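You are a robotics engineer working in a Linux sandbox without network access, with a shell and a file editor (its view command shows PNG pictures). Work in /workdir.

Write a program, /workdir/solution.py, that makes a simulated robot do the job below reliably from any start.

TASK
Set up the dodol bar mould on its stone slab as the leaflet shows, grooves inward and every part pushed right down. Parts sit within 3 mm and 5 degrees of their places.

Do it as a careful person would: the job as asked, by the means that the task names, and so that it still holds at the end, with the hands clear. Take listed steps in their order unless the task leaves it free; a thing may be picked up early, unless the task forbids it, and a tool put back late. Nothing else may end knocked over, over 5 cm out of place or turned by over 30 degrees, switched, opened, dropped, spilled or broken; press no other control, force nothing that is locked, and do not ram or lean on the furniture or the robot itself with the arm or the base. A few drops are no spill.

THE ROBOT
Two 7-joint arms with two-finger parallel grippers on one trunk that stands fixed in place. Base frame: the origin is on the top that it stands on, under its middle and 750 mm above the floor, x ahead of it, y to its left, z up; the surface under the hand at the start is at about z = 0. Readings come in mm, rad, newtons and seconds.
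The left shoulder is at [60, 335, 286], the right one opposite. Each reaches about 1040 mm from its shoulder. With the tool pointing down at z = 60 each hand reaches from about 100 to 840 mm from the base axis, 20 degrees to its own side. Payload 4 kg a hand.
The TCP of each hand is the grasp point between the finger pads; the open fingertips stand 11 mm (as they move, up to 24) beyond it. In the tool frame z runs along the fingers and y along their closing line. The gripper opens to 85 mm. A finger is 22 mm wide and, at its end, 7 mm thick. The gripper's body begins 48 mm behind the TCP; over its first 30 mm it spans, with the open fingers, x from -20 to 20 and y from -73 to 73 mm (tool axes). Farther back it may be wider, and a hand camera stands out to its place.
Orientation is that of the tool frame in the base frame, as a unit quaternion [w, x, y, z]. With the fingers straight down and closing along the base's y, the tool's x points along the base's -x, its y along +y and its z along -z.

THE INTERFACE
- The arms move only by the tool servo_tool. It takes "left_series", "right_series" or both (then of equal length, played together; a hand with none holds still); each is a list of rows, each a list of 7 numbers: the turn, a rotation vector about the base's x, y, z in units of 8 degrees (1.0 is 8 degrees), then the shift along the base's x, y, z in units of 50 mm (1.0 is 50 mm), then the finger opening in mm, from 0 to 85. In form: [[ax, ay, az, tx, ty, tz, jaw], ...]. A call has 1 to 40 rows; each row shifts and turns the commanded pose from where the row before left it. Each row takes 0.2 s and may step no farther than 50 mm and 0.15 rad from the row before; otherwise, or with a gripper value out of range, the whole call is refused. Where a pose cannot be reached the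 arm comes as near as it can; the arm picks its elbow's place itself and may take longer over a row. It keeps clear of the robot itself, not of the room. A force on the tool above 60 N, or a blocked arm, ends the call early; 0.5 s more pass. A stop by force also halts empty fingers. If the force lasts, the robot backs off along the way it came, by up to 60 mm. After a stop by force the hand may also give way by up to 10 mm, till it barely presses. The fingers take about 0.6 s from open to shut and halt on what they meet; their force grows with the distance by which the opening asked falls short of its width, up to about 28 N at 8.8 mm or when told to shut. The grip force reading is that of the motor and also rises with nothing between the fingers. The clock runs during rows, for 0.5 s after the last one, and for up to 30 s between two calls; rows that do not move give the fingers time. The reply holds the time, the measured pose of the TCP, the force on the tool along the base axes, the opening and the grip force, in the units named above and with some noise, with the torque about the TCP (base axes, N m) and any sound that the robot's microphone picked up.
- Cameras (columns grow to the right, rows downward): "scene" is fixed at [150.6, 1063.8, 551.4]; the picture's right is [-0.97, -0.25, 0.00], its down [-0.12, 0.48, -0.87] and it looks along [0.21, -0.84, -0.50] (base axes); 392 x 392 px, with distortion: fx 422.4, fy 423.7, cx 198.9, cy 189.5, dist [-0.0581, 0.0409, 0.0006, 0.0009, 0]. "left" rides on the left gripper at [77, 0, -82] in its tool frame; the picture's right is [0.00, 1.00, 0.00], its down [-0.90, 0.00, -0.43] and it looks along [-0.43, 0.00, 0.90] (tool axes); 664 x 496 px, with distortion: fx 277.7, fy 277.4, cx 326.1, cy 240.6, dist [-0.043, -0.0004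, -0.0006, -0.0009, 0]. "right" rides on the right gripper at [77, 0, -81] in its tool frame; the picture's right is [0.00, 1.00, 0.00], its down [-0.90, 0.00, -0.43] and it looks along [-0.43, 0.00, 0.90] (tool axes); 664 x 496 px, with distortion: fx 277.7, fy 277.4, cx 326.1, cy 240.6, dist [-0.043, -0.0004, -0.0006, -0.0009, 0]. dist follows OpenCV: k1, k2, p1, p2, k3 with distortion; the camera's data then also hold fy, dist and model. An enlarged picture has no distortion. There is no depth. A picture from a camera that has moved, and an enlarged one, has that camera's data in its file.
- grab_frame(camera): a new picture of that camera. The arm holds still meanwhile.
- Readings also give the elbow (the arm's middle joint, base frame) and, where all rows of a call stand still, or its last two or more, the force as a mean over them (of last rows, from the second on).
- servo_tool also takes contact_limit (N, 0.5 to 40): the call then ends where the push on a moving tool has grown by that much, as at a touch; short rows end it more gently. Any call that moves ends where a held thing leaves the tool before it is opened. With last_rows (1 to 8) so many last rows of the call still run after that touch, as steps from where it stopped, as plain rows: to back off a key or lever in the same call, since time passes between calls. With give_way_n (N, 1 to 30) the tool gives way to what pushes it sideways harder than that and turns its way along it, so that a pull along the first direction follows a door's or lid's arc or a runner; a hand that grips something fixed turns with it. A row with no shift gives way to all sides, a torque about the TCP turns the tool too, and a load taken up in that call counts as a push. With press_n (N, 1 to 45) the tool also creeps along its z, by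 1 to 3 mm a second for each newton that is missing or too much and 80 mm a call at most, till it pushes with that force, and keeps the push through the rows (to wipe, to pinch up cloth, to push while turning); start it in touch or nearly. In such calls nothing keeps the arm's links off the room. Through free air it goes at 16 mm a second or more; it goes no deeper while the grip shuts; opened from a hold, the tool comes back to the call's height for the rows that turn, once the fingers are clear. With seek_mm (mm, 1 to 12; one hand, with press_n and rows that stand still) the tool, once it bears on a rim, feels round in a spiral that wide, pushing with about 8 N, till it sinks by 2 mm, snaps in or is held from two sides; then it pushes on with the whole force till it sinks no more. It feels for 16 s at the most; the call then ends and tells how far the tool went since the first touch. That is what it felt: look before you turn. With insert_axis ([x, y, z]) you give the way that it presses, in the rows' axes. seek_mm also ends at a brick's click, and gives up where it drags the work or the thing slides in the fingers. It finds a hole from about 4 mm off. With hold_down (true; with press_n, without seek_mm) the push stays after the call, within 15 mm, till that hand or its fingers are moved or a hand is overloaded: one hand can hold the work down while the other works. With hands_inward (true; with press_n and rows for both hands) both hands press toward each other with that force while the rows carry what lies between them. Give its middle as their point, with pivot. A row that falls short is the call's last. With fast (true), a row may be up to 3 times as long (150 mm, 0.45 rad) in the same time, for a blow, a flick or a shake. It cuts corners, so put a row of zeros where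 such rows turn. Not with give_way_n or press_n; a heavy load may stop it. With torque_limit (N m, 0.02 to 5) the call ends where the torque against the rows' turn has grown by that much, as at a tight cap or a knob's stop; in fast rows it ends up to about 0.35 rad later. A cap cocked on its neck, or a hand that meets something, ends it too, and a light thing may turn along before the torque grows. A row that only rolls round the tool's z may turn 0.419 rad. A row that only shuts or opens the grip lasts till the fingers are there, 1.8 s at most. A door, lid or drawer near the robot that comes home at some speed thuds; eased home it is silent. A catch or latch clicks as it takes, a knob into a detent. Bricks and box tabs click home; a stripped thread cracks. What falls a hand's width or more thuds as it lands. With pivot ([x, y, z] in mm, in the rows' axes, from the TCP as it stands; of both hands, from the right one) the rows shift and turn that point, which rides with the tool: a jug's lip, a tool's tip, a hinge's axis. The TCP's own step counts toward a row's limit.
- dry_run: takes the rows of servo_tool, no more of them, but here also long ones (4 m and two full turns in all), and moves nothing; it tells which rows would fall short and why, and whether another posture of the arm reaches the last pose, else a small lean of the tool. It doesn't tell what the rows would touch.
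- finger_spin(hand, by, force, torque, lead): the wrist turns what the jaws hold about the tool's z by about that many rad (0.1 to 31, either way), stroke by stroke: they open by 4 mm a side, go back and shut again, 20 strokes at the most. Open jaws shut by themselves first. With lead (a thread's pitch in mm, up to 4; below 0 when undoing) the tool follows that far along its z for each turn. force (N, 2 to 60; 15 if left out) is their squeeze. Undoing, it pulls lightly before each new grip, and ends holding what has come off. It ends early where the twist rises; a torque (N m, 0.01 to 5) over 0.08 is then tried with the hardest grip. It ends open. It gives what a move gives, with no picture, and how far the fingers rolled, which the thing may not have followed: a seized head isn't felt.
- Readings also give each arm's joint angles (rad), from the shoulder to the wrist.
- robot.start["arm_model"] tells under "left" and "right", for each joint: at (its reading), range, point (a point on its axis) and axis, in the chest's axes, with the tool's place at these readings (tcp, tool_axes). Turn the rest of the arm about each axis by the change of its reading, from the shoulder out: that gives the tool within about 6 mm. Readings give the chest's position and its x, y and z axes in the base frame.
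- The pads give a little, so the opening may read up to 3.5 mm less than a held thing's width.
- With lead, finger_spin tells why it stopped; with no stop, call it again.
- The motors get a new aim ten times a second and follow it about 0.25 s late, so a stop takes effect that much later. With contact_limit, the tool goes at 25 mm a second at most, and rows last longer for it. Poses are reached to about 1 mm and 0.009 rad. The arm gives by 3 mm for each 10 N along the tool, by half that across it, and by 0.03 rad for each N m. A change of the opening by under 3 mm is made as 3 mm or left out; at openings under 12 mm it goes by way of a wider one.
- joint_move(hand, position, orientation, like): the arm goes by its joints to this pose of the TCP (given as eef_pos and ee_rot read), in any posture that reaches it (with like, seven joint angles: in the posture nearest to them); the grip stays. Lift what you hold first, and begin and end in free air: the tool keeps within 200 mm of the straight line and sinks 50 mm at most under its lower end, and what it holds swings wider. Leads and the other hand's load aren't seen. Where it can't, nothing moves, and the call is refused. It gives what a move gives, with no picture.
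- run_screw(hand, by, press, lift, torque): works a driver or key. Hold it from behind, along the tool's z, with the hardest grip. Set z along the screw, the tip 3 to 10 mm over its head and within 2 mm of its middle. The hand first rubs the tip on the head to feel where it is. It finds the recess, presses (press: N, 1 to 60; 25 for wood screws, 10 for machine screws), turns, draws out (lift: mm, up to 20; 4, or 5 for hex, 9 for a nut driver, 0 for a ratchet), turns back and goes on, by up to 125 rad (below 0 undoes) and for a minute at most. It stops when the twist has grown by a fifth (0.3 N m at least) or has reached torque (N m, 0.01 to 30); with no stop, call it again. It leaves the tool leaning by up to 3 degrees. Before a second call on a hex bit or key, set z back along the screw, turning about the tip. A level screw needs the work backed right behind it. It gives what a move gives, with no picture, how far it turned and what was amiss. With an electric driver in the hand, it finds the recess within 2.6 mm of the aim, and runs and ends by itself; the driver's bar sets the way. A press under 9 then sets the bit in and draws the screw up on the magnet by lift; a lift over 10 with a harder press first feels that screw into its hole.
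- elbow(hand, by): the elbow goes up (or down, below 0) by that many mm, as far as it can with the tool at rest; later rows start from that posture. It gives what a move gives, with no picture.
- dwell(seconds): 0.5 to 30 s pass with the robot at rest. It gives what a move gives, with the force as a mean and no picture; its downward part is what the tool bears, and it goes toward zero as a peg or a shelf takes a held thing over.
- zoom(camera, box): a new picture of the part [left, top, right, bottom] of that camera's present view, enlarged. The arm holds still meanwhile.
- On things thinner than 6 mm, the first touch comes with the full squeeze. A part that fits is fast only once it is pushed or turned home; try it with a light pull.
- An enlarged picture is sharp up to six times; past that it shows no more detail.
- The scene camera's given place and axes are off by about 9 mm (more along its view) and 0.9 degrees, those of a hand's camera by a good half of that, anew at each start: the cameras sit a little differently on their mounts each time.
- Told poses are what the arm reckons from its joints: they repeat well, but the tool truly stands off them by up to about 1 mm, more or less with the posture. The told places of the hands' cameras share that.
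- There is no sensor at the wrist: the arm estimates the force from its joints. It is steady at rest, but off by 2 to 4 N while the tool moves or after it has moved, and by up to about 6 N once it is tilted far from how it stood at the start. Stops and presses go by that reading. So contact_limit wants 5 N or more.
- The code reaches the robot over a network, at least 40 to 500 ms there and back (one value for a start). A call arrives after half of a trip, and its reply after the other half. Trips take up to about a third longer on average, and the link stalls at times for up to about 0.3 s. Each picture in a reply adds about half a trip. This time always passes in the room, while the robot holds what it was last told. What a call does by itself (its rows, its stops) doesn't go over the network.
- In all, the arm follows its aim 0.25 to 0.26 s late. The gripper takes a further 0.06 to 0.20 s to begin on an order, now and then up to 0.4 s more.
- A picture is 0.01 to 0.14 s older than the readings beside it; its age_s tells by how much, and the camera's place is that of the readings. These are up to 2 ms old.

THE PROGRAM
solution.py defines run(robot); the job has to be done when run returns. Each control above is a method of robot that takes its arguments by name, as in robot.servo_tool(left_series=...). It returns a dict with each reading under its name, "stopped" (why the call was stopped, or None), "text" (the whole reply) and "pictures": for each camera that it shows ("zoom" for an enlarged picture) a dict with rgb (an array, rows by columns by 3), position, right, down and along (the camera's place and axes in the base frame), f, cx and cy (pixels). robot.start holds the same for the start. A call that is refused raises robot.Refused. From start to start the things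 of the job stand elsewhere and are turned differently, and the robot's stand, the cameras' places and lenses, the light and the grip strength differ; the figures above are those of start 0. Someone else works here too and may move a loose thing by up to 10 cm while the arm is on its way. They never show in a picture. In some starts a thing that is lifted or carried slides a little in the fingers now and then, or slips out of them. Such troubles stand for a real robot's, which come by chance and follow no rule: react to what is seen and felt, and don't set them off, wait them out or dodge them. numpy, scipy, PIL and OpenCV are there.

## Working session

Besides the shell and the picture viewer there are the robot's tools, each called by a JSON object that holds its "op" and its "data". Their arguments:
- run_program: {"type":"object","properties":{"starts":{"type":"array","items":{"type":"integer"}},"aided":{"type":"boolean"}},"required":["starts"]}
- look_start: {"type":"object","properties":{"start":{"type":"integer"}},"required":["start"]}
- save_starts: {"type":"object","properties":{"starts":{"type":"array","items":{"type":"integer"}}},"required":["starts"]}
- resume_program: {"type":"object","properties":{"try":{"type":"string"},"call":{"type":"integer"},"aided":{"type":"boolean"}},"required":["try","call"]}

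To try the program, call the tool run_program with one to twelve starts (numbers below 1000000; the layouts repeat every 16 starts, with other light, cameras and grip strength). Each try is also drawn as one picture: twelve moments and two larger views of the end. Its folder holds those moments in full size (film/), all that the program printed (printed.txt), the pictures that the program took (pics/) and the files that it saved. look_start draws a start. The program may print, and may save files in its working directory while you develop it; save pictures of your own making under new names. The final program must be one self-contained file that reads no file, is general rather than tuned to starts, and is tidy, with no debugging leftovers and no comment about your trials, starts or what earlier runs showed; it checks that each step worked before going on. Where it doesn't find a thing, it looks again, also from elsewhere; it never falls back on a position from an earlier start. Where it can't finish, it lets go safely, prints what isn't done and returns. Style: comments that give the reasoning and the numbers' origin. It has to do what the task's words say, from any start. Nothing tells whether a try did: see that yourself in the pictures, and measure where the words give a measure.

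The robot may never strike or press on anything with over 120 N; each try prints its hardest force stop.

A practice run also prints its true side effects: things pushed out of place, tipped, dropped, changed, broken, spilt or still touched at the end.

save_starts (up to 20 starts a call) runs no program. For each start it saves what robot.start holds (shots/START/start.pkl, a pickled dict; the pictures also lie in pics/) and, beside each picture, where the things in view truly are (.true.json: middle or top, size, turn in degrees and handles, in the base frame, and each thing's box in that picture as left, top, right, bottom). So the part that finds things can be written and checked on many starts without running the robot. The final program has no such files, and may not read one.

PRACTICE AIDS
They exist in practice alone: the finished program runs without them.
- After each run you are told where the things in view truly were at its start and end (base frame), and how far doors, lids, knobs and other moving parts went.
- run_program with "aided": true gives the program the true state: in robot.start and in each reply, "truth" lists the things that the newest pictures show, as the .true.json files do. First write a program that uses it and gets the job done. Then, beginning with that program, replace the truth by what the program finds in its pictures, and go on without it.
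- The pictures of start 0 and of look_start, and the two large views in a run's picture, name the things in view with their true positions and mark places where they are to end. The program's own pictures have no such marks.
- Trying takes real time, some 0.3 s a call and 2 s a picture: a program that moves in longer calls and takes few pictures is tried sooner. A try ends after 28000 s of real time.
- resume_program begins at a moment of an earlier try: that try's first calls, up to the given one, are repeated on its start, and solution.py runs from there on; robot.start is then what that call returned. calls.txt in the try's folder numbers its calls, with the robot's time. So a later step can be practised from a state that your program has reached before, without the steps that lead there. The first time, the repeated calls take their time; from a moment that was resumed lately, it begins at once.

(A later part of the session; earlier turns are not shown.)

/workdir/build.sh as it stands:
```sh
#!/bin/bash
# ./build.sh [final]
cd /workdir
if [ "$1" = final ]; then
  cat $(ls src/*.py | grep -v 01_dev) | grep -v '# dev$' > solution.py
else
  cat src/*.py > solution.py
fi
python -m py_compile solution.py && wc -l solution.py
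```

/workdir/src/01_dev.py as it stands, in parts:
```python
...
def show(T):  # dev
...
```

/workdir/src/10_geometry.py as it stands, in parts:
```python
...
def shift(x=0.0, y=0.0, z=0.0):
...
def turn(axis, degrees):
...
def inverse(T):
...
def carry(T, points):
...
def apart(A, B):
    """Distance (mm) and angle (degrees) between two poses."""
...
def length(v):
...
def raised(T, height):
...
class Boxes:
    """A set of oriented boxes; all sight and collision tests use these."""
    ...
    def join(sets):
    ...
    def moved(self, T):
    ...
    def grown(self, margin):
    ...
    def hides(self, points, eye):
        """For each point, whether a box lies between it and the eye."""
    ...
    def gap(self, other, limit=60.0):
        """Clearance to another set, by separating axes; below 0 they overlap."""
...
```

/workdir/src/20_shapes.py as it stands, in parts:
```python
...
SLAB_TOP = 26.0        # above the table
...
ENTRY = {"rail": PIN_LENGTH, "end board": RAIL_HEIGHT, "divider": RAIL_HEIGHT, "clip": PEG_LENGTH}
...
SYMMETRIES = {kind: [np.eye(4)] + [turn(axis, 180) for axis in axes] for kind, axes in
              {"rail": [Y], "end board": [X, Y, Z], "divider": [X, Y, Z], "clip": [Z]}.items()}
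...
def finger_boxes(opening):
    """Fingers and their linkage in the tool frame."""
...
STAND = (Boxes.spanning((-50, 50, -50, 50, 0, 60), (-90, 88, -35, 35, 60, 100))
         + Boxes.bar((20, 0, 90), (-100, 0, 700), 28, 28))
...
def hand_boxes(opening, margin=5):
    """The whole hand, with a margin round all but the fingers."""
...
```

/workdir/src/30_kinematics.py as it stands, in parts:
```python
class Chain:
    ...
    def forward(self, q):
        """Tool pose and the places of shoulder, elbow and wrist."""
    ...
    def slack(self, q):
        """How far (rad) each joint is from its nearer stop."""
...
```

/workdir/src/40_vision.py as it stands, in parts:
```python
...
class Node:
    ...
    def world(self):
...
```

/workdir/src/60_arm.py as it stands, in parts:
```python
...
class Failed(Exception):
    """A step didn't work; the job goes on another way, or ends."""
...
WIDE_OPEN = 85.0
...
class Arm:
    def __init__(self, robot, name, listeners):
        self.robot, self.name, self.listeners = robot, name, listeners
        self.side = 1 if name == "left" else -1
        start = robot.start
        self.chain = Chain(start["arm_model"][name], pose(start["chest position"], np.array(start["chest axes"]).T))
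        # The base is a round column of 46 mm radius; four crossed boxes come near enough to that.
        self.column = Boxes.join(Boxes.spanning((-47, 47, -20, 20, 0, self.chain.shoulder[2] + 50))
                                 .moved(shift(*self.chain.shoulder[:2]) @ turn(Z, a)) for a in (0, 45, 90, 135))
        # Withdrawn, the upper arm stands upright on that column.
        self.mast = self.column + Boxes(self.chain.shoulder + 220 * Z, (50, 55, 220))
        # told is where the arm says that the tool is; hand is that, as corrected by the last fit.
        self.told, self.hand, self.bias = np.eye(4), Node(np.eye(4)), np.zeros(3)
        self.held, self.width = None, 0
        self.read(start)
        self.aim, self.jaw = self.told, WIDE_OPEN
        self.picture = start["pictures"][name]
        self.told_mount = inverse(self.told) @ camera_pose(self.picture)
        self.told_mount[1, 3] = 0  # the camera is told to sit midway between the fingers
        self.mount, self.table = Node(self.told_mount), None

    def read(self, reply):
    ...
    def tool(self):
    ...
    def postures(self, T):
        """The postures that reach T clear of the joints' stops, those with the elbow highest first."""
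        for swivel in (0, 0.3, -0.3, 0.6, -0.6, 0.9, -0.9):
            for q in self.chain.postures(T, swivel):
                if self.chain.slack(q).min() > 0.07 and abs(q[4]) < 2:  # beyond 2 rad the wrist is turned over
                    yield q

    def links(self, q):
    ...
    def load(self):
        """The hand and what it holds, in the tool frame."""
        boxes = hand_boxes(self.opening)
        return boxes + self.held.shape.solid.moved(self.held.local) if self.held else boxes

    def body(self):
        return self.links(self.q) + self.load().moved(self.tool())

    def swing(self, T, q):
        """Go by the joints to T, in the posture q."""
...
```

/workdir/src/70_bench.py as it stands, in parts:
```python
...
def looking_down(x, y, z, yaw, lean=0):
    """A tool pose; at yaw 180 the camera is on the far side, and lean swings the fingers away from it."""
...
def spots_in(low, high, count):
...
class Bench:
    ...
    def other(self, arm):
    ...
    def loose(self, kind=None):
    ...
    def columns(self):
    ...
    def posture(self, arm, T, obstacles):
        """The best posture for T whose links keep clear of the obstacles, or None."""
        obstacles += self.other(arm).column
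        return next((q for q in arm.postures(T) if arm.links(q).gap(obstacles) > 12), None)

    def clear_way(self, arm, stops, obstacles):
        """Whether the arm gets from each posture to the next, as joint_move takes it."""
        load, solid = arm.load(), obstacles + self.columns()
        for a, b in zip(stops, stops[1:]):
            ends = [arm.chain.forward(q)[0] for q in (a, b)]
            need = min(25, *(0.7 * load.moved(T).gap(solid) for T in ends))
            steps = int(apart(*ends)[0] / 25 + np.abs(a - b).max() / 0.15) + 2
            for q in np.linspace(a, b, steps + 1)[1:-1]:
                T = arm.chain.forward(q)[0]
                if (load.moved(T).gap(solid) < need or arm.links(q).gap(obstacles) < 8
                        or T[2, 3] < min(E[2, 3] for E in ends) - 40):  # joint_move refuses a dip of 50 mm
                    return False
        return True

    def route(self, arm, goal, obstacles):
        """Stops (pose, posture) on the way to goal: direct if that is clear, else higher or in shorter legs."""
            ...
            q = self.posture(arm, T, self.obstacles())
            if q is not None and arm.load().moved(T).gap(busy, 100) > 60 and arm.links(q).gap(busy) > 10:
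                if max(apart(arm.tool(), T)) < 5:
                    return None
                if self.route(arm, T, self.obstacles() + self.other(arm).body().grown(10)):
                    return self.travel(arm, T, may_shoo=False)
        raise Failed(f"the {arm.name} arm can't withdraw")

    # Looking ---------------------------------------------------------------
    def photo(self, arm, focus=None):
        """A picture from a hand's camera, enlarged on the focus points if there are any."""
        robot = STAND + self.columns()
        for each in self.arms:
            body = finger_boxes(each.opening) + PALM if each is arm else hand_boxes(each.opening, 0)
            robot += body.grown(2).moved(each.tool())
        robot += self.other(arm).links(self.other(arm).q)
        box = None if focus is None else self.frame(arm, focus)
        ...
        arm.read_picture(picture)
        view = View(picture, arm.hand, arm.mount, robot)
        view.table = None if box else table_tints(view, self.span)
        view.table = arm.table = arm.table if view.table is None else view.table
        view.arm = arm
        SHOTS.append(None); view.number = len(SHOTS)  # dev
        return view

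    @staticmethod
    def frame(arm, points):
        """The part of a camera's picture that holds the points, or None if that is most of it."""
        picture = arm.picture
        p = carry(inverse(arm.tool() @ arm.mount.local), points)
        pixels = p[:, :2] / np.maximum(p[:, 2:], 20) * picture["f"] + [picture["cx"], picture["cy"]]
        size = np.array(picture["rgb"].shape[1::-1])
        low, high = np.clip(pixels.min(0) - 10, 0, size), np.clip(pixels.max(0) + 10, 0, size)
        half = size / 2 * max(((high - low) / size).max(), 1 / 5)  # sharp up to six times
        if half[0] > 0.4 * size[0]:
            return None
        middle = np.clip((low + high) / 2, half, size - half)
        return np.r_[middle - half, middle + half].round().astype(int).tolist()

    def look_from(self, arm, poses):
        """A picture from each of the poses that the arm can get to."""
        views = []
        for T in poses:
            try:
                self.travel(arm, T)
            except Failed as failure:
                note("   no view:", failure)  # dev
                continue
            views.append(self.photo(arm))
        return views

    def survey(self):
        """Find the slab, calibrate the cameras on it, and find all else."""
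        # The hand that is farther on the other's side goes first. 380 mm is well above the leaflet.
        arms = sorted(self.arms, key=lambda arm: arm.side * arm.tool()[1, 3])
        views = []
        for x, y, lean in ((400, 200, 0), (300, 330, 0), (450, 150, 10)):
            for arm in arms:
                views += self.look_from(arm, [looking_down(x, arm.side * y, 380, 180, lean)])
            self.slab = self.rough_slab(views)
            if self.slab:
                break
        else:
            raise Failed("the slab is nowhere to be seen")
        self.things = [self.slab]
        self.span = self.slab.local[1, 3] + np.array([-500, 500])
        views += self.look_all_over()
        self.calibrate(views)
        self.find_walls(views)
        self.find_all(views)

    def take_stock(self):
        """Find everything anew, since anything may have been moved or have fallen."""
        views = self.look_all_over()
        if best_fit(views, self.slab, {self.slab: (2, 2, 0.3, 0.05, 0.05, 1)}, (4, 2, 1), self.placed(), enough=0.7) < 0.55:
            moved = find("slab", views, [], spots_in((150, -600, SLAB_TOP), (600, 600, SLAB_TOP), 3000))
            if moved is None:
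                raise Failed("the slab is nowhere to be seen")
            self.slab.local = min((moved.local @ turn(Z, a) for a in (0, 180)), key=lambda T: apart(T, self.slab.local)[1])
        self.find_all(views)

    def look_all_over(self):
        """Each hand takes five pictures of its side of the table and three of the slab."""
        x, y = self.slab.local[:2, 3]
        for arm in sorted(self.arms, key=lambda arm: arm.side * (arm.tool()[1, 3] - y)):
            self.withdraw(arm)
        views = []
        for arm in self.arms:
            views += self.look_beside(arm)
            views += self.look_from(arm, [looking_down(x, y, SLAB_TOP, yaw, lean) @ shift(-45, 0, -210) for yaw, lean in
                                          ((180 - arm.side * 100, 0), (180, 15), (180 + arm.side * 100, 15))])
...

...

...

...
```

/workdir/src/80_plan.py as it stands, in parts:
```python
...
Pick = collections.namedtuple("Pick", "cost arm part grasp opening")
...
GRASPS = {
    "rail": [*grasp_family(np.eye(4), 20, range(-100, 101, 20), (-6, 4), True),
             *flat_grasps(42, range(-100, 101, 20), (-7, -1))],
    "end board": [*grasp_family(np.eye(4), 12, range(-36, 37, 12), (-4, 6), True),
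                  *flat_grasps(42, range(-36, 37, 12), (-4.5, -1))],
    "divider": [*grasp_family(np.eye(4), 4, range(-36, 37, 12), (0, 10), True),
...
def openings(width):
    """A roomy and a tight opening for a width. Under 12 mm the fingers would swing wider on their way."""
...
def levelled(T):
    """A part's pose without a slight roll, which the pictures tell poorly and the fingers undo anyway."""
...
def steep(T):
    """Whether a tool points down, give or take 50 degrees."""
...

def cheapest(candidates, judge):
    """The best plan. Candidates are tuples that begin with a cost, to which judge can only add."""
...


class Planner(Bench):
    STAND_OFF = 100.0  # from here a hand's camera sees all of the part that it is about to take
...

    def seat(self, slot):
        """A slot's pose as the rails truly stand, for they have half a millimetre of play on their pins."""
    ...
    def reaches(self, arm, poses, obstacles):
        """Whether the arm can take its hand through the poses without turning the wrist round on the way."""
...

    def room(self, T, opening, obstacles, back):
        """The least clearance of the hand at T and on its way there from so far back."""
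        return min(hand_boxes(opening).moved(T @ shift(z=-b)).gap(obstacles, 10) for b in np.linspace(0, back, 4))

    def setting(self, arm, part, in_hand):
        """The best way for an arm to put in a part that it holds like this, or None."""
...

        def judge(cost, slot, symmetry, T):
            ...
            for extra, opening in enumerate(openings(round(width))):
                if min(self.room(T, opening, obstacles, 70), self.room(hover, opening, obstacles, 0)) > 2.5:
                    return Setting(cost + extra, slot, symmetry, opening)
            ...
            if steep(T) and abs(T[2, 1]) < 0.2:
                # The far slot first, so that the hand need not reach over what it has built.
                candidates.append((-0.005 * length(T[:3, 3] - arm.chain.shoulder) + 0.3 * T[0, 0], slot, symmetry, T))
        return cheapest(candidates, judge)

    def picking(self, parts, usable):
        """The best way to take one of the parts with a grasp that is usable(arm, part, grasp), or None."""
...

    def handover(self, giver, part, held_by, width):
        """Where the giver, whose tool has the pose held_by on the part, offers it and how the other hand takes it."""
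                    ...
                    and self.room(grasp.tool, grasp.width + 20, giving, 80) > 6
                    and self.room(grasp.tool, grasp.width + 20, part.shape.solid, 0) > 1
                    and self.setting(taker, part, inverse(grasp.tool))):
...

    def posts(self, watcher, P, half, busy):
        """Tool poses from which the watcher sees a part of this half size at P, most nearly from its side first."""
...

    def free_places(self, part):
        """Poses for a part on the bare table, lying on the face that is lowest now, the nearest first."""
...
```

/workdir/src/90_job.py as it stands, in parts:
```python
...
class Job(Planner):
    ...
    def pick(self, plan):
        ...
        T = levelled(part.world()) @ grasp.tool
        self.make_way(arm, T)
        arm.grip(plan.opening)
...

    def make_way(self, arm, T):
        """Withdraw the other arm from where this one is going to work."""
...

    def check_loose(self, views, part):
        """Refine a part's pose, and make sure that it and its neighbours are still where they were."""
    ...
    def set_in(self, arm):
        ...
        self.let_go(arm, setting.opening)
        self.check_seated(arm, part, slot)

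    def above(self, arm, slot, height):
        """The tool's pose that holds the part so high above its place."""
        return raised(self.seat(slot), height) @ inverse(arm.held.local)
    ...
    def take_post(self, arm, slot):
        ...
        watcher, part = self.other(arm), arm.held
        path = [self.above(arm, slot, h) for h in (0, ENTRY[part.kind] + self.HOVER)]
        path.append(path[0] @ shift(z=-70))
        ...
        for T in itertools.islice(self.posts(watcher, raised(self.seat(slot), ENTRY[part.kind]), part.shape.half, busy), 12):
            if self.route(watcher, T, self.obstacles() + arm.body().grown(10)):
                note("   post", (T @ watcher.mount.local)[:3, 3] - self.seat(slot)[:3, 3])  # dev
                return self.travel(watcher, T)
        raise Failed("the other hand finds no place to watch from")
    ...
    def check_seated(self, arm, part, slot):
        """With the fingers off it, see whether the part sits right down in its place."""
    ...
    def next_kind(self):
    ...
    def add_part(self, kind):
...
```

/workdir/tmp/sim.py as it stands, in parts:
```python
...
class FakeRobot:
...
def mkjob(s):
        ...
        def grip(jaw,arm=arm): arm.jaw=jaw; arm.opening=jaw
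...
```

```bash
cd /workdir && python - <<'E'
p='src/80_plan.py'; s=open(p).read()
a=s.index("    def posts("); b=s.index("    def free_places")
s=s[:a]+'''    def posts(self, watcher, P, half, hiding, busy):
        """Tool poses from which the watcher sees a part of this half size at P, most nearly from its side first."""
        obstacles, corners = self.obstacles() + busy, carry(P, Boxes(np.zeros(3), half).corners()[0])
        candidates = []
        for azimuth, elevation, distance, lift in itertools.product(range(0, 360, 15), (25, 35, 48), (280, 340, 410), (8, -8, 24)):
            out = (turn(Z, azimuth) @ turn(Y, -elevation))[:3, 0]
            cost = 3 * (out @ P[:3, 0]) ** 2 - 0.7 * watcher.side * out[1] + abs(elevation - 33) / 30 + distance / 200
            # The camera looks 25 degrees off the fingers; lift raises the part clear of them in the picture.
            candidates.append((cost + 0.3 * (lift != 8), azimuth - 180, 90 - elevation - 25 + lift, P[:3, 3] + distance * out))
        for _, yaw, lean, eye in sorted(candidates, key=lambda c: c[0]):
            T = looking_down(0, 0, 0, yaw, lean)
            T[:3, 3] = eye - carry(T, watcher.mount.local[:3, 3])
            if (hand_boxes(WIDE_OPEN).moved(T).gap(obstacles + self.columns(), 30) > 22
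                    and (hiding + finger_boxes(WIDE_OPEN).moved(T)).hides(corners, eye).sum() <= 2
                    and self.posture(watcher, T, obstacles) is not None):
                yield T

'''+s[b:]
open(p,'w').write(s)
p='src/90_job.py'; s=open(p).read()
a=s.index("        path = [self.above"); b=s.index("            if self.route(watcher")
s=s[:a]+'''        entry, hand = ENTRY[part.kind], hand_boxes(round(arm.width) + 16)
        path = [self.above(arm, slot, h) for h in (0, entry, entry + self.HOVER)]
        busy = Boxes.join(hand.moved(T) for T in [*path, path[0] @ shift(z=-70)]) + arm.links(arm.q)
        hiding = hand.moved(path[1]) + STAND + self.columns()
        if watcher.jaw != WIDE_OPEN:
            watcher.grip(WIDE_OPEN)
        for T in itertools.islice(self.posts(watcher, raised(self.seat(slot), entry), part.shape.half, hiding, busy), 25):
'''+s[b:]
open(p,'w').write(s)
E
cat > tmp/simall.sh <<'E'
cd /workdir
OMP_NUM_THREADS=1 python tmp/sim.py 0 1 2 3 4 5 6 7 > tmp/o1 2>&1 &
OMP_NUM_THREADS=1 python tmp/sim.py 8 9 10 11 12 13 14 15 > tmp/o2 2>&1; wait
cat tmp/o1 tmp/o2 > tmp/oall
E
time bash tmp/simall.sh; grep -E '===|FAILED|swings|Error|handover' tmp/oall | tr '\n' ' ' | sed 's/===/\n/g'; grep -A34 '===  14' tmp/oall | cut -c1-170
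```

```text
  0 [   12 p0] handover [380.0 13.7 191.3] y180.0 p-0.4 r-135.0 [-0.0 0.0 17.8] y180.0 p-0.0 r180.0 [  112 p0] handover [326.0 -13.2 189.2] y-0.0 p-0.4 r-135.0 [24.0 0.0 20.0] y180.0 p-0.0 r180.0 50 swings 
  1 41 swings 
  2 FAILED the right arm can't withdraw 26 swings 
  3 FAILED the left arm can't withdraw 24 swings 
  4 FAILED the right arm has no clear way to [207. 361. 146.] 7 swings 
  5 FAILED the other hand finds no place to watch from 12 swings 
  6 FAILED the right arm can't withdraw 33 swings 
  7 45 swings 
  8 FAILED the right arm can't withdraw 27 swings 
  9 50 swings 
  10 [   29 p0] handover [331.5 18.3 188.4] y180.0 p-0.4 r-135.0 [-0.0 0.0 25.0] y180.0 p-0.0 r180.0 53 swings 
  11 FAILED the right arm has no clear way to [163. 233. 146.] 7 swings 
  12 FAILED the right arm can't withdraw 25 swings 
  13 FAILED the right arm can't withdraw 30 swings 
  14 FAILED the left arm can't withdraw 6 swings 
  15 41 swings ===  14
[   45 p0] pick rail [327.6 312.3 28.7] y-65.9 p0.0 r-0.0 left cost -0.08 grasp [-0.0 0.0 17.8] y180.0 p-0.0 r180.0 36
[   45 p0] set rail left [359.0 -6.3 47.3] y94.0 p-0.0 r-0.0 tool [359.0 -6.3 65.1] y-86.0 p0.0 r-180.0
[   46 p0]    post [221.55  59.36 185.6 ]
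[   47 p0] pick rail [243.6 287.5 28.3] y96.6 p-0.1 r0.1 right cost 1.98 grasp [0.0 -0.0 17.8] y-0.0 p-0.0 r180.0 36
FAILED the left arm can't withdraw
6 swings
===  15
[   47 p0] pick rail [317.4 398.1 28.7] y85.9 p-0.1 r-0.3 left cost -0.01 grasp [-0.0 0.0 17.8] y180.0 p-0.0 r180.0 36
[   47 p0] set rail left [390.1 87.9 47.4] y82.8 p-0.1 r-0.0 tool [390.1 87.9 65.2] y-97.2 p0.1 r-180.0
[   51 p0]    post [ 196.94 -196.94  220.02]
[   51 p0] pick rail [189.2 519.0 27.6] y53.7 p3.2 r-4.5 left cost 1.45 grasp [6.2 0.0 19.8] y180.0 p15.0 r180.0 36
[   51 p0] set rail left [281.0 101.6 47.3] y-97.2 p0.1 r0.0 tool [280.2 95.5 67.2] y82.8 p14.9 r180.0
[   51 p0]    post [221.55 -59.36 185.6 ]
[   51 p0] pick end board [395.2 -303.3 29.6] y13.6 p0.1 r-0.0 right cost -0.19 grasp [-0.0 0.0 20.0] y180.0 p-0.0 r180.0 28
[   52 p0] set end board right [345.8 176.1 47.3] y-7.2 p0.0 r-0.1 tool [345.8 176.1 67.3] y172.8 p-0.0 r-179.9
[   52 p0]    post [  0.   229.36 202.6 ]
[   52 p0] pick end board [405.1 -212.2 29.5] y-90.0 p0.2 r-0.3 right cost 0.0 grasp [0.0 -0.0 20.0] y-0.0 p-0.0 r180.0 28
[   52 p0] set end board right [325.3 13.4 47.4] y-7.2 p0.0 r-0.1 tool [325.3 13.4 67.4] y172.8 p-0.0 r-179.9
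[   52 p0]    post [  0.   229.36 202.6 ]
[   53 p0] pick divider [344.9 -212.2 35.0] y-90.1 p0.5 r-0.3 right cost -0.0 grasp [0.0 -0.0 23.9] y-0.0 p-0.0 r180.0 20
[   53 p0] set divider right [340.4 133.4 52.3] y-7.2 p0.0 r-0.1 tool [340.4 133.5 76.2] y172.8 p-0.0 r-179.9
[   53 p0]    post [  0.   229.36 202.6 ]
[   53 p0] pick divider [289.7 -212.3 34.5] y-90.0 p0.6 r-0.1 right cost 0.0 grasp [-0.0 0.0 23.9] y180.0 p-0.0 r180.0 20
[   53 p0] set divider right [335.5 94.7 52.3] y-7.2 p0.0 r-0.1 tool [335.5 94.8 76.2] y172.8 p-0.0 r-179.9
[   53 p0]    post [  0.   229.36 202.6 ]
[   54 p0] pick divider [234.4 -212.2 35.5] y-89.7 p1.0 r-0.8 right cost 1.61 grasp [-6.2 0.0 25.9] y180.0 p-15.0 r180.0 20
[   54 p0] set divider right [330.7 56.0 52.4] y-7.2 p0.0 r-0.1 tool [324.5 56.8 78.3] y172.8 p-15.0 r-179.9
[   54 p0]    post [  0.   229.36 202.6 ]
[   54 p0] pick clip [406.2 488.2 21.2] y82.7 p-4.4 r-1.5 left cost -0.02 grasp [-0.0 0.0 25.0] y180.0 p-0.0 r180.0 28
[   54 p0] set clip left [322.4 -9.4 73.4] y-7.2 p0.0 r-0.1 tool [322.4 -9.4 98.4] y172.8 p-0.0 r-179.9
[   54 p0]    post [  -0.   -229.36  172.6 ]
[   55 p0] pick clip [363.7 442.9 24.4] y87.6 p0.2 r-0.7 left cost -0.01 grasp [-0.0 0.0 25.0] y180.0 p-0.0 r180.0 28
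[   55 p0] set clip left [348.6 198.9 73.2] y-7.2 p0.0 r-0.1 tool [348.6 199.0 98.2] y172.8 p-0.0 r-179.9
[   55 p0]    post [  -0.   -229.36  172.6 ]
real	2m50.285s
user	3m44.137s
sys	0m0.211s
```

```bash
cd /workdir && python - <<'E'
p='src/70_bench.py'; s=open(p).read()
a=s.index("    def clear_way("); b=s.index("    # Looking ---")
s=s[:a]+'''    @staticmethod
    def between(arm, a, b):
        """Postures on the way from a to b, as joint_move takes it, about 25 mm apart."""
        steps = int(apart(*(arm.chain.forward(q)[0] for q in (a, b)))[0] / 25 + np.abs(a - b).max() / 0.15) + 2
        return np.linspace(a, b, steps + 1)[1:-1]

    def clear_way(self, arm, stops, obstacles):
        """Whether the arm gets from each posture to the next with 25 mm to spare, or with what the two leave."""
        load, solid = arm.load(), obstacles + self.columns()
        for a, b in zip(stops, stops[1:]):
            ends = [arm.chain.forward(q)[0] for q in (a, b)]
            need = min(25, *(0.7 * load.moved(T).gap(solid, 40) for T in ends))
            for q in self.between(arm, a, b):
                T = arm.chain.forward(q)[0]
                if (T[2, 3] < min(E[2, 3] for E in ends) - 40  # joint_move refuses a dip of 50 mm
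                        or load.moved(T).gap(solid, 25) < need or arm.links(q).gap(obstacles, 8) < 8):
                    return False
        return True

    def route(self, arm, goal, obstacles):
        """Stops (pose, posture) on the way to goal: direct if that is clear, else higher or in shorter legs."""
        here, last = arm.tool(), self.posture(arm, goal, obstacles)
        load, solid = arm.load(), obstacles + self.columns()
        if last is None or load.moved(goal).gap(solid) < 3:
            return None
        middle = arm.chain.forward((arm.q + last) / 2)[0]
        middle[:3, 3] = (here[:3, 3] + goal[:3, 3]) / 2
        inward = middle.copy()
        inward[0, 3] = 340  # midway between the robot and the leaflet
        detours = [[], [middle], [raised(middle, 80)], [raised(inward, 80)], [raised(inward, 200)]]
        for height in (80, 180):
            detours += [[raised(T, height) for T in via] for via in ([here], [goal], [here, goal], [here, inward, goal])]
        for place, yaw in zip(spots_in((-120, -200, 50), (150, 200, 300), 30), itertools.cycle((0, 180, 90, -90))):
            detours += [[shift(*place) @ inward], [looking_down(*(inward[:3, 3] + place), yaw)]]
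        for via in detours:
            postures = [self.posture(arm, T, obstacles) for T in via] + [last]
            if (all(q is not None for q in postures) and all(load.moved(T).gap(solid, 20) > 15 for T in via)
                    and self.clear_way(arm, [arm.q, *postures], obstacles)):
                return list(zip([*via, goal], postures))
        return None

    def way(self, arm, goal):
        """A route past the other arm as that stands now."""
        return self.route(arm, goal, self.obstacles() + self.other(arm).body().grown(8))

    def follow(self, arm, stops):
        for T, q in stops:
            arm.swing(T, q)

    def travel(self, arm, goal):
        """Move through free air; the other arm withdraws if it is in the way."""
        stops = self.way(arm, goal)
        if stops is None:
            wanted = self.route(arm, goal, self.obstacles() + self.other(arm).mast)
            if wanted:
                postures = [arm.q] + [q for _, q in wanted]
                swept = [q for a, b in zip(postures, postures[1:]) for q in (*self.between(arm, a, b)[::3], b)]
                self.withdraw(self.other(arm), Boxes.join(arm.body(q) for q in swept))
                stops = self.way(arm, goal)
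        if stops is None:
            raise Failed(f"the {arm.name} arm has no clear way to {goal[:3, 3].round()}")
        self.follow(arm, stops)

    def berths(self, arm, busy):
        """Poses on an arm's own side, above the leaflet's height and well away from the busy boxes."""
        beside = max(250, arm.side * (self.slab.local[1, 3] if self.slab else 0) + 330)
        for z, out, x in itertools.product((340, 450), (0, 130, 260), (380, 480, 280, 160)):
            T = looking_down(x, arm.side * (beside + out), z, 180)
            q = self.posture(arm, T, self.obstacles() + busy.grown(10))
            if q is not None and arm.load().moved(T).gap(busy + self.obstacles()) > 45:
                yield T

    def withdraw(self, arm, busy=Boxes()):
        for T in self.berths(arm, busy):
            stops = [] if max(apart(arm.tool(), T)) < 5 else self.way(arm, T)
            if stops is not None:
                return self.follow(arm, stops)
        raise Failed(f"the {arm.name} arm can't withdraw")

'''+s[b:]
s=s.replace("arm.links(q).gap(obstacles) > 12), None)","arm.links(q).gap(obstacles, 15) > 12), None)")
open(p,'w').write(s)
p='src/60_arm.py'; s=open(p).read()
s=s.replace('''    def body(self):
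        return self.links(self.q) + self.load().moved(self.tool())
''','''    def body(self, q=None):
        """The arm with its load, as it stands or in the posture q."""
        if q is None:
            return self.links(self.q) + self.load().moved(self.tool())
        return self.links(q) + self.load().moved(self.chain.forward(q)[0])
''')
s=s.replace("self.mast = self.column + Boxes(self.chain.shoulder + 220 * Z, (50, 55, 220))","self.mast = self.column + Boxes(self.chain.shoulder + 220 * Z, (68, 68, 220))")
s=s.replace("if self.chain.slack(q).min() > 0.07 and","if self.chain.slack(q).min() > 0.04 and")
s=s.replace("boxes = hand_boxes(self.opening)","boxes = hand_boxes(round(self.opening))")
open(p,'w').write(s)
p='src/80_plan.py'; s=open(p).read()
a=s.index("def cheapest("); b=s.index("class Planner")
s=s[:a]+'''def by_cost(candidates, judge):
    """The plans that judge makes of the candidates, cheapest first. Each begins with a cost; judge only adds to it."""
    plans = []
    for candidate in sorted(candidates, key=lambda c: c[0]):
        while plans and plans[0].cost <= candidate[0]:
            yield plans.pop(0)
        plan = judge(*candidate)
        if plan:
            plans = sorted([*plans, plan], key=lambda p: p.cost)
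    yield from plans


'''+s[b:]
s=s.replace('''                # The far slot first, so that the hand need not reach over what it has built.
                candidates.append((-0.005 * length(T[:3, 3] - arm.chain.shoulder) + 0.3 * T[0, 0], slot, symmetry, T))
        return cheapest(candidates, judge)
''','''                # The far slot first, so that the hand need not reach over what it has built.
                candidates.append((-0.005 * length(T[:3, 3] - arm.chain.shoulder) + 0.3 * T[0, 0], slot, symmetry, T))
        return next(by_cost(candidates, judge), None)
''')
a=s.index("    def picking("); b=s.index("    def handover(")
s=s[:a]+'''    def picks(self, parts, placing):
        """The ways to take one of the parts, best first; with placing, only by grasps that suit the mould."""
        around = {(arm, part): self.obstacles(part) + self.other(arm).mast for arm in self.arms for part in parts}

        def judge(cost, arm, part, grasp, T):
            obstacles = around[arm, part]
            if not self.reaches(arm, [T, T @ shift(z=-self.STAND_OFF), raised(T, 110)], obstacles):
                return None
            obstacles += arm.column
            if min(self.room(raised(T, height), grasp.width, obstacles) for height in (0, 50, 100)) < 0.3:
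                return None
            obstacles += part.shape.solid.moved(levelled(part.world()))
            gap, opening = max((min(self.room(T, opening, obstacles, self.STAND_OFF), 5), opening)
                               for opening in openings(grasp.width))
            return Pick(cost + 1.2 * (5 - gap), arm, part, grasp, opening) if gap > 0.5 else None

        candidates = []
        for part in parts:
            P = levelled(part.world())
            on_slab = P[2, 3] > SLAB_TOP and self.slab.solid().gap(part.solid()) < 45  # it is in the others' way
            for arm, symmetry, grasp in itertools.product(self.arms, SYMMETRIES[part.kind], GRASPS[part.kind]):
                T = P @ symmetry @ grasp.tool
                if steep(T) and (grasp.placing or not placing):
                    across = max(0, arm.side * (self.slab.local[1, 3] - P[1, 3]))  # on the other arm's side
                    cost = grasp.cost + 3 * (1 + T[2, 2]) + min(across / 50, 5) + 0.2 * T[0, 0] - 20 * on_slab
                    candidates.append((cost, arm, part, grasp._replace(tool=symmetry @ grasp.tool), T))
        return by_cost(candidates, judge)

    def needed(self, arm, T):
        """The room that an arm takes up while it goes in to T along its fingers and lifts from there."""
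        poses = [T, T @ shift(z=-self.STAND_OFF), raised(T, 110)]
        postures = [self.posture(arm, T, self.obstacles() + self.other(arm).mast) for T in poses]
        return Boxes.join(arm.body(q) for q in postures if q is not None)

    def plan_fetch(self, kind):
        """The pick for the next part: one that leads straight to the mould if there is any, else by a handover."""
        for direct in (True, False):
            for plan in itertools.islice(self.picks(self.loose(kind), direct), 150 if direct else 25):
                arm, part, grasp = plan.arm, plan.part, plan.grasp
                goes_on = (self.setting(arm, part, inverse(grasp.tool)) if direct
                           else self.handover(arm, part, grasp.tool, grasp.width))
                busy = self.needed(arm, levelled(part.world()) @ grasp.tool)
                if goes_on and next(self.berths(self.other(arm), busy), None) is not None:
                    return plan
        return None

'''+s[b:]
s=s.replace('''    def room(self, T, opening, obstacles, back):
        """The least clearance of the hand at T and on its way there from so far back."""
        return min(hand_boxes(opening).moved(T @ shift(z=-b)).gap(obstacles, 10) for b in np.linspace(0, back, 4))
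''','''    @staticmethod
    def room(T, opening, obstacles, back=0):
        """The least clearance, up to 10 mm, of the hand at T and on its way there from so far back."""
        return min(hand_boxes(opening).moved(T @ shift(z=-b)).gap(obstacles, 10) for b in {0, back / 4, back / 2, back})
''')
s=s.replace("self.room(hover, opening, obstacles, 0)","self.room(hover, opening, obstacles)").replace("part.shape.solid, 0) > 1","part.shape.solid) > 1")
open(p,'w').write(s)
p='src/90_job.py'; s=open(p).read()
a=s.index("    def make_way("); b=s.index("    def check_loose(")
s=s[:a]+s[b:]
s=s.replace("self.make_way(arm, T)","self.withdraw(self.other(arm), self.needed(arm, T))")
s=s.replace('''            if self.route(watcher, T, self.obstacles() + arm.body().grown(10)):
''','''            stops = [] if max(apart(watcher.tool(), T)) < 5 else self.way(watcher, T)
            if stops is not None:
''').replace("return self.travel(watcher, T)","return self.follow(watcher, stops)")
open(p,'w').write(s)
E
time bash tmp/simall.sh; grep -E '===|FAILED|swings|Error|handover' tmp/oall | tr '\n' ' ' | sed 's/===/\n/g'; grep -E '===|pick' tmp/oall | awk '/===/{print; next} { for(i=1;i<=NF;i++) if($i=="cost" && $(i+1)>1) print }' | cut -c1-170
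```

```text
  0 [   10 p0] handover [380.0 13.7 191.3] y180.0 p-0.4 r-135.0 [-0.0 0.0 17.8] y180.0 p-0.0 r180.0 [   13 p0] handover [326.0 -13.2 189.2] y-0.0 p-0.4 r-135.0 [24.0 0.0 20.0] y180.0 p-0.0 r180.0 52 swings 
  1 44 swings 
  2 FAILED the right arm can't withdraw 38 swings 
  3 49 swings 
  4 42 swings 
  5 FAILED the left arm can't withdraw 12 swings 
  6 FAILED the right arm can't withdraw 33 swings 
  7 45 swings 
  8 FAILED the right arm can't withdraw 38 swings 
  9 FAILED the right arm can't withdraw 42 swings 
  10 [   65 p0] handover [331.5 18.3 188.4] y180.0 p-0.4 r-135.0 [-0.0 0.0 25.0] y180.0 p-0.0 r180.0 54 swings 
  11 FAILED the right arm can't withdraw 31 swings 
  12 FAILED the right arm can't withdraw 35 swings 
  13 48 swings 
  14 [  149 p0] handover [350.0 -29.0 296.7] y-90.0 p-67.5 r180.0 [-0.0 -0.0 -20.0] y180.0 p0.0 r0.0 50 swings 
  15 41 swings ===  0
[    1 p0] pick rail [161.7 503.5 26.8] y-52.5 p2.8 r2.9 left cost 1.53 grasp [-6.2 0.0 19.8] y180.0 p-15.0 r180.0 36
[   10 p0] pick rail [529.6 462.4 17.0] y-92.0 p-0.0 r-69.7 left cost 9.39 grasp [-60.0 -20.8 -0.0] y0.0 p0.0 r-90.0 48
[   13 p0] pick end board [531.8 -165.1 6.0] y97.7 p-0.1 r-90.4 right cost 1.8 grasp [-24.0 -17.3 0.0] y0.0 p-0.0 r-90.0 58
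===  1
[   24 p0] pick rail [238.8 316.7 29.9] y-99.6 p-0.2 r-0.1 left cost 3.37 grasp [-11.9 -0.0 20.1] y-0.0 p30.0 r-180.0 36
[   27 p0] pick divider [240.0 -363.0 34.8] y-89.2 p0.2 r0.6 right cost 3.39 grasp [12.0 0.0 26.2] y180.0 p30.0 r180.0 20
===  2
[   28 p0] pick rail [291.6 338.2 27.9] y79.7 p-0.2 r-0.4 left cost 1.57 grasp [6.2 0.0 19.8] y180.0 p15.0 r180.0 36
[   29 p0] pick rail [237.9 324.6 27.6] y75.0 p-0.4 r0.7 left cost 3.46 grasp [11.9 -0.0 20.1] y-0.0 p-30.0 r180.0 36
[   32 p0] pick divider [289.1 -312.2 34.9] y-90.2 p-0.3 r0.4 right cost 1.6 grasp [-6.2 -0.0 25.9] y-0.0 p15.0 r-180.0 20
[   33 p0] pick divider [233.4 -312.1 34.8] y-89.8 p1.0 r-0.4 right cost 3.43 grasp [-12.0 0.0 26.2] y180.0 p-30.0 r180.0 20
===  3
[   39 p0] pick rail [131.7 132.1 25.3] y-61.7 p2.2 r2.6 left cost 1.67 grasp [6.2 -0.0 19.8] y-0.0 p-15.0 r180.0 36
===  4
[   82 p0] pick rail [201.9 380.4 28.3] y-74.9 p0.1 r-0.3 left cost 4.45 grasp [-31.9 -0.0 20.1] y-0.0 p30.0 r-180.0 36
[   84 p0] pick divider [288.9 -312.3 34.1] y-90.0 p0.9 r-0.7 right cost 1.61 grasp [-6.2 0.0 25.9] y180.0 p-15.0 r180.0 20
[   85 p0] pick divider [233.9 -312.1 34.8] y-89.9 p0.8 r-0.2 right cost 3.42 grasp [-12.0 0.0 26.2] y180.0 p-30.0 r180.0 20
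===  5
[   86 p0] pick rail [267.6 259.9 28.9] y87.3 p-0.0 r-0.2 left cost 1.59 grasp [-6.2 0.0 19.8] y180.0 p-15.0 r180.0 36
[   92 p0] pick rail [99.8 235.8 27.3] y8.8 p2.8 r0.2 left cost 6.51 grasp [71.9 -0.0 20.1] y-0.0 p-30.0 r180.0 36
===  6
[  111 p0] pick rail [141.9 87.2 26.4] y52.4 p2.7 r-1.1 left cost 1.13 grasp [20.0 -0.0 17.8] y-0.0 p-0.0 r180.0 36
===  7
[  159 p0] pick rail [154.1 139.4 26.9] y61.3 p2.4 r-3.9 left cost 1.73 grasp [-6.2 -0.0 19.8] y-0.0 p15.0 r-180.0 36
[  162 p0] pick divider [234.1 -450.8 34.9] y-88.7 p0.5 r0.1 right cost 1.59 grasp [6.2 0.0 25.9] y180.0 p15.0 r180.0 20
===  8
[    1 p0] pick rail [290.0 270.7 29.1] y87.9 p-0.1 r-0.4 left cost 1.49 grasp [-0.0 0.0 27.8] y180.0 p-0.0 r180.0 36
[    2 p0] pick rail [201.2 243.5 29.1] y-99.9 p0.1 r0.3 left cost 3.37 grasp [11.9 -0.0 20.1] y-0.0 p-30.0 r180.0 36
[    4 p0] pick divider [237.8 -398.6 34.5] y-92.6 p0.4 r0.1 right cost 2.79 grasp [30.2 -0.0 25.9] y-0.0 p-15.0 r180.0 20
===  9
[   11 p0] pick rail [246.1 352.4 28.5] y76.6 p-0.0 r0.5 left cost 2.56 grasp [26.2 0.0 19.8] y180.0 p15.0 r180.0 36
[   42 p0] pick divider [288.7 -312.1 33.4] y-89.7 p0.9 r-0.8 right cost 1.61 grasp [-6.2 0.0 25.9] y180.0 p-15.0 r180.0 20
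[   43 p0] pick divider [233.7 -312.0 35.0] y-89.9 p1.0 r-0.8 right cost 3.43 grasp [-12.0 0.0 26.2] y180.0 p-30.0 r180.0 20
===  10
[   54 p0] pick rail [146.3 214.2 27.6] y161.3 p-3.1 r-0.3 left cost 3.38 grasp [-46.2 -0.0 19.8] y-0.0 p15.0 r-180.0 36
[   64 p0] pick divider [234.0 -411.8 34.9] y-90.0 p0.4 r0.2 right cost 1.6 grasp [6.2 0.0 25.9] y180.0 p15.0 r180.0 20
[   65 p0] pick clip [378.6 119.4 15.7] y-137.0 p-0.4 r-94.1 left cost 4.4 grasp [37.0 -23.9 -3.0] y0.0 p-0.0 r-90.0 13
===  11
[   66 p0] pick rail [289.3 288.8 28.2] y96.7 p-0.2 r-0.1 left cost 1.58 grasp [-6.2 -0.0 19.8] y-0.0 p15.0 r-180.0 36
[   66 p0] pick rail [137.8 236.6 28.0] y-9.2 p3.3 r1.2 left cost 3.14 grasp [11.9 0.0 20.1] y180.0 p30.0 r180.0 36
[   79 p0] pick divider [291.2 -344.1 34.3] y-85.5 p-0.0 r0.0 right cost 1.59 grasp [6.2 0.0 25.9] y180.0 p15.0 r180.0 20
[   87 p0] pick divider [236.2 -348.7 34.6] y-85.4 p0.4 r-0.0 left cost 4.98 grasp [-0.0 0.0 23.9] y180.0 p-0.0 r180.0 20
===  12
[   89 p0] pick rail [252.0 241.0 29.4] y79.4 p-0.1 r-0.1 left cost 1.56 grasp [-6.2 0.0 19.8] y180.0 p-15.0 r180.0 36
[   96 p0] pick end board [299.0 -306.8 30.5] y-168.5 p-0.3 r0.9 right cost 1.4 grasp [-24.0 0.0 20.0] y180.0 p-0.0 r180.0 28
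[  105 p0] pick divider [246.2 -386.1 34.7] y-88.4 p0.6 r-0.1 right cost 2.19 grasp [18.2 0.0 25.9] y180.0 p15.0 r180.0 20
[  110 p0] pick divider [190.8 -387.8 36.5] y-88.3 p2.0 r-1.4 right cost 3.35 grasp [12.0 0.0 26.2] y180.0 p30.0 r180.0 20
===  13
[  127 p0] pick rail [104.5 145.1 20.5] y-26.5 p-0.1 r-0.3 left cost 1.43 grasp [6.2 0.0 19.8] y180.0 p15.0 r180.0 36
[  128 p0] pick divider [295.8 -327.9 34.1] y-86.0 p0.9 r-0.3 right cost 1.19 grasp [24.0 0.0 23.9] y180.0 p-0.0 r180.0 20
[  130 p0] pick divider [240.7 -332.0 34.6] y-85.9 p0.7 r-0.1 right cost 4.01 grasp [-24.0 0.0 26.2] y180.0 p-30.0 r180.0 20
===  14
[  135 p0] pick rail [243.6 287.5 28.3] y96.6 p-0.1 r0.1 left cost 2.62 grasp [-26.2 0.0 19.8] y180.0 p-15.0 r180.0 36
[  149 p0] pick end board [329.5 -332.3 28.6] y-92.5 p-0.1 r0.6 right cost 11.73 grasp [-53.0 -0.0 20.7] y-0.0 p45.0 r-180.0 18
[  152 p0] pick divider [241.7 -345.3 34.9] y-91.2 p0.9 r0.2 right cost 4.03 grasp [-24.0 0.0 26.2] y180.0 p-30.0 r180.0 20
===  15
[  169 p0] pick rail [189.2 519.0 27.6] y53.7 p3.2 r-4.5 left cost 1.45 grasp [6.2 0.0 19.8] y180.0 p15.0 r180.0 36
[  172 p0] pick divider [234.4 -212.2 35.5] y-89.7 p1.0 r-0.8 right cost 1.61 grasp [-6.2 0.0 25.9] y180.0 p-15.0 r180.0 20
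real	2m53.583s
user	5m32.010s
sys	0m0.249s
```

```bash
cd /workdir && cat > tmp/t13.py <<'E'
import sys; A=sys.argv[1:]; sys.argv=sys.argv[:1]
exec(open('/workdir/tmp/sim.py').read())
def note(*a): LAST.append(a)
LAST=[]
for s in map(int,A):
  j=mkjob(s)
  w0=j.withdraw
  def w(arm,busy=Boxes()):
    try: w0(arm,busy)
    except Failed:
        print('== ',s,LAST[-3:]); o=j.other(arm)
        print(arm.name,show(arm.tool()),arm.q,'other',show(o.tool()),o.q)
        B=list(j.berths(arm,busy)); print(len(B),'berths')
        ob=j.obstacles()+o.body().grown(8)
        print('gap now',arm.load().moved(arm.tool()).gap(ob),arm.links(arm.q).gap(ob), arm.links(arm.q).gap(j.obstacles()))
        for T in B[:3]: print(show(T),j.posture(arm,T,ob), j.route(arm,T,j.obstacles()) is not None)
        raise
  j.withdraw=w
  try:
    for arm in sorted(j.arms,key=lambda arm: arm.side*(arm.tool()[1,3]-j.slab.local[1,3])): j.withdraw(arm)
    while j.next_kind(): j.add_part(j.next_kind())
    for arm in j.arms: j.lift(arm)
    for arm in sorted(j.arms,key=lambda arm: arm.side*(arm.tool()[1,3]-j.slab.local[1,3])): j.withdraw(arm)
  except Failed as f: print(f)
E
(OMP_NUM_THREADS=1 python tmp/t13.py 2 5 6 > tmp/o1 &  OMP_NUM_THREADS=1 python tmp/t13.py 8 11 12 > tmp/o2; wait); cat tmp/o1 tmp/o2 | cut -c1-420
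```

```text
==  2 [('   post', array([-221.55,  -59.36,  172.6 ])), ('   miss', array([-0.06,  0.  , 16.  , -0.06,  0.  , 16.  ]), 'aim-told', array([0., 0., 0.]), 'fit', array([ 0., -0.,  0.])), ('pick', 'clip', '[392.8 369.4 24.7] y-88.5 p1.8 r0.2', 'left', 'cost', np.float64(-0.0036301748793651327), 'grasp', '[-0.0 0.0 25.0] y180.0 p-0.0 r180.0', 28)]
right [278.8 -52.8 228.8] y-165.0 p-38.0 r180.0 [ 1.42  0.05 -0.    2.36  1.02  0.72  1.19] other [393.3 -21.8 168.3] y103.4 p-0.2 r-180.0 [ 0.81  0.54  0.    1.59 -0.    1.   -2.61]
16 berths
gap now 29.26367710657021 60.0 60.0
[380.0 -376.6 340.0] y-0.0 p-0.0 r180.0 [-0.15  0.03 -0.    1.72 -0.    1.39  0.15] True
[480.0 -376.6 340.0] y-0.0 p-0.0 r180.0 [-0.11  0.27 -0.    1.44 -0.    1.44  0.11] True
[280.0 -376.6 340.0] y-0.0 p-0.0 r180.0 [-0.22 -0.21 -0.    1.93 -0.    1.42  0.22] True
the right arm can't withdraw
==  5 [('   post', array([ 193.99, -193.99,  329.69])), ('   miss', array([-0.02,  0.01, 29.  , -0.02,  0.01, 29.  ]), 'aim-told', array([0., 0., 0.]), 'fit', array([0., 0., 0.])), ('pick', 'end board', '[404.0 -310.8 28.9] y-92.7 p-0.1 r0.7', 'right', 'cost', np.float64(0.5906067233841974), 'grasp', '[-12.0 -0.0 20.0] y-0.0 p-0.0 r180.0', 28)]
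left [227.2 -156.6 127.8] y-97.6 p-30.0 r-180.0 [1.34 1.03 0.   0.89 0.18 1.72 0.34] other [372.7 -181.8 308.2] y-45.0 p-9.0 r180.0 [ 0.31  0.15 -0.    1.7  -0.14  1.36 -1.06]
24 berths
gap now 10.8792453599752 2.5126154035316404 60.0
[380.0 272.1 340.0] y-0.0 p-0.0 r180.0 [ 0.17  0.04  0.    1.71  0.    1.39 -0.17] True
[480.0 272.1 340.0] y-0.0 p-0.0 r180.0 [ 0.13  0.27  0.    1.43  0.    1.44 -0.13] True
[280.0 272.1 340.0] y-0.0 p-0.0 r180.0 [ 0.25 -0.2   0.    1.93  0.    1.41 -0.25] True
the left arm can't withdraw
==  6 [('   post', array([198.63, 114.68, 202.6 ])), ('   miss', array([ 0.  , -0.02, 46.  ,  0.  , -0.02, 46.  ]), 'aim-told', array([0., 0., 0.]), 'fit', array([0., 0., 0.])), ('pick', 'clip', '[492.9 193.0 21.1] y118.4 p3.8 r0.4', 'left', 'cost', np.float64(-0.08836504330679623), 'grasp', '[0.0 -0.0 25.0] y-0.0 p-0.0 r180.0', 28)]
right [319.3 -243.8 145.6] y97.0 p-0.0 r-180.0 [ 0.32  0.18 -0.    2.28 -0.    0.68  1.38] other [422.0 -184.5 237.6] y30.0 p-38.0 r180.0 [ 0.67  1.03  0.    0.62 -0.62  1.74 -1.23]
15 berths
gap now 14.765479698130406 60.0 60.0
[380.0 -569.1 340.0] y-0.0 p-0.0 r180.0 [-0.65  0.21 -0.    1.51 -0.    1.42  0.65] True
[480.0 -569.1 340.0] y-0.0 p-0.0 r180.0 [-0.52  0.42 -0.    1.22 -0.    1.5   0.52] True
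[280.0 -569.1 340.0] y-0.0 p-0.0 r180.0 [-0.83  0.04 -0.    1.71 -0.    1.39  0.83] True
the right arm can't withdraw
==  8 [('   post', array([-221.55,  -59.36,  172.6 ])), ('   miss', array([-0.02, -0.01, 16.  , -0.02, -0.01, 16.  ]), 'aim-told', array([0., 0., 0.]), 'fit', array([-0.,  0., -0.])), ('pick', 'clip', '[361.2 283.0 26.9] y-97.9 p0.3 r0.2', 'left', 'cost', np.float64(-0.027387401194450458), 'grasp', '[0.0 -0.0 25.0] y-0.0 p-0.0 r180.0', 28)]
right [288.8 -78.6 229.9] y-165.0 p-38.0 r180.0 [ 1.35 -0.01 -0.    2.41  1.04  0.68  1.23] other [403.2 -47.8 168.7] y99.3 p-0.1 r180.0 [ 0.83  0.6   0.    1.49  0.    1.05 -2.56]
16 berths
gap now 30.803590413499354 60.0 60.0
[380.0 -394.9 340.0] y-0.0 p-0.0 r180.0 [-0.2   0.04 -0.    1.71 -0.    1.39  0.2 ] True
[480.0 -394.9 340.0] y-0.0 p-0.0 r180.0 [-0.16  0.27 -0.    1.43 -0.    1.44  0.16] True
[280.0 -394.9 340.0] y-0.0 p-0.0 r180.0 [-0.29 -0.19 -0.    1.92 -0.    1.41  0.29] True
the right arm can't withdraw
==  11 [('   post', array([229.36,   0.  , 202.6 ])), ('   miss', array([-0.06, -0.03, 46.  , -0.06, -0.03, 46.  ]), 'aim-told', array([0., 0., 0.]), 'fit', array([-0.,  0.,  0.])), ('pick', 'divider', '[236.2 -348.7 34.6] y-85.4 p0.4 r-0.0', 'left', 'cost', np.float64(4.983940366497556), 'grasp', '[-0.0 0.0 23.9] y180.0 p-0.0 r180.0', 20)]
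right [287.8 9.3 145.9] y-112.0 p15.1 r-180.0 [ 1.01  0.6  -0.    1.62  0.05  1.18 -2.99] other [397.4 -13.3 238.3] y0.0 p-38.0 r180.0 [ 0.35  0.95 -0.6   0.91 -0.    1.85 -0.85]
1 berths
gap now 11.43497488989567 44.07096893144836 60.0
[380.0 -473.4 450.0] y-0.0 p-0.0 r180.0 [-0.43  0.1  -0.    1.3  -0.    1.75  0.43] True
the right arm can't withdraw
==  12 [('   post', array([227.5 ,   0.  , 294.67])), ('   miss', array([ 0.05,  0.09, 46.  ,  0.05,  0.09, 46.  ]), 'aim-told', array([0., 0., 0.]), 'fit', array([ 0., -0.,  0.])), ('pick', 'clip', '[450.4 263.7 21.1] y161.8 p3.6 r-1.0', 'left', 'cost', np.float64(-0.18360949750080954), 'grasp', '[0.0 -0.0 25.0] y-0.0 p-0.0 r180.0', 28)]
right [271.5 -13.6 139.9] y-110.3 p30.1 r-179.9 [ 1.22  0.74  0.3   1.49 -0.07  1.44 -2.85] other [378.8 -57.8 306.4] y0.0 p-25.0 r180.0 [ 0.59  0.75 -0.3   0.88 -0.12  1.83 -0.86]
16 berths
gap now 10.208885564747021 15.72294941737475 60.0
[380.0 -401.3 340.0] y-0.0 p-0.0 r180.0 [-0.22  0.04 -0.    1.71 -0.    1.39  0.22] True
[480.0 -401.3 340.0] y-0.0 p-0.0 r180.0 [-0.17  0.28 -0.    1.43 -0.    1.44  0.17] True
[280.0 -401.3 340.0] y-0.0 p-0.0 r180.0 [-0.32 -0.19 -0.    1.92 -0.    1.41  0.32] True
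the right arm can't withdraw
```

```bash
cd /workdir && python - <<'E'
p='src/70_bench.py'; s=open(p).read()
a=s.index("    def withdraw("); b=s.index("    # Looking ---")
s=s[:a]+'''    def withdraw(self, arm, busy=Boxes(), may_wait=True):
        """Take an arm to a berth; if the other arm hems it in, that one goes first."""
        for T in itertools.islice(self.berths(arm, busy), 2 if may_wait else 8):
            stops = [] if max(apart(arm.tool(), T)) < 5 else self.way(arm, T)
            if stops is not None:
                return self.follow(arm, stops)
        if not may_wait:
            raise Failed(f"the {arm.name} arm can't withdraw")
        self.withdraw(self.other(arm), may_wait=False)
        return self.withdraw(arm, busy, may_wait=False)

'''+s[b:]
s=s.replace('''        for height in (80, 180):
''','''        out, into = (T @ shift(z=-90) for T in (here, goal))  # straight back along the fingers
        detours += [[out], [into], [out, into]]
        for height in (80, 180):
''')
s=s.replace('''        for arm in sorted(self.arms, key=lambda arm: arm.side * (arm.tool()[1, 3] - y)):
            self.withdraw(arm)
        views = []''','''        for arm in self.arms:
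            self.withdraw(arm)
        views = []''')
open(p,'w').write(s)
p='src/90_job.py'; s=open(p).read()
s=s.replace('''        path = [self.above(arm, slot, h) for h in (0, entry, entry + self.HOVER)]
        busy = Boxes.join(hand.moved(T) for T in [*path, path[0] @ shift(z=-70)]) + arm.links(arm.q)
''','''        path = [self.above(arm, slot, h) for h in (0, entry, entry + self.HOVER)]
        path.append(path[0] @ shift(z=-70))
        postures = [arm.q] + [self.posture(arm, T, self.obstacles()) for T in path]
        busy = Boxes.join([hand.moved(T) for T in path] + [arm.links(q).grown(8) for q in postures if q is not None])
''')
s=s.replace('''        self.check_seated(arm, part, slot)

''','''        self.check_seated(arm, part, slot)
        self.withdraw(self.other(arm))

''')
open(p,'w').write(s)
E
sed -i 's/for arm in sorted(j.arms,key=lambda arm: arm.side\*(arm.tool()\[1,3\]-j.slab.local\[1,3\])): j.withdraw(arm)/for arm in j.arms: j.withdraw(arm)/' tmp/sim.py
time bash tmp/simall.sh; grep -E '===|FAILED|swings|Error|handover' tmp/oall | tr '\n' ' ' | sed 's/===/\n/g'; ./build.sh
```

```text
  0 [    9 p0] handover [380.0 13.7 191.3] y180.0 p-0.4 r-135.0 [-0.0 0.0 17.8] y180.0 p-0.0 r180.0 [   14 p0] handover [326.0 -13.2 189.2] y-0.0 p-0.4 r-135.0 [24.0 0.0 20.0] y180.0 p-0.0 r180.0 54 swings 
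  1 46 swings 
  2 47 swings 
  3 49 swings 
  4 43 swings 
  5 FAILED the other hand finds no place to watch from 11 swings 
  6 45 swings 
  7 44 swings 
  8 45 swings 
  9 56 swings 
  10 [   61 p0] handover [331.5 18.3 188.4] y180.0 p-0.4 r-135.0 [-0.0 0.0 25.0] y180.0 p-0.0 r180.0 49 swings 
  11 48 swings 
  12 50 swings 
  13 50 swings 
  14 [  147 p0] handover [350.0 -29.0 296.7] y-90.0 p-67.5 r180.0 [-0.0 -0.0 -20.0] y180.0 p0.0 r0.0 50 swings 
  15 44 swings 1873 solution.py
real	2m42.843s
user	5m19.505s
sys	0m0.249s
```

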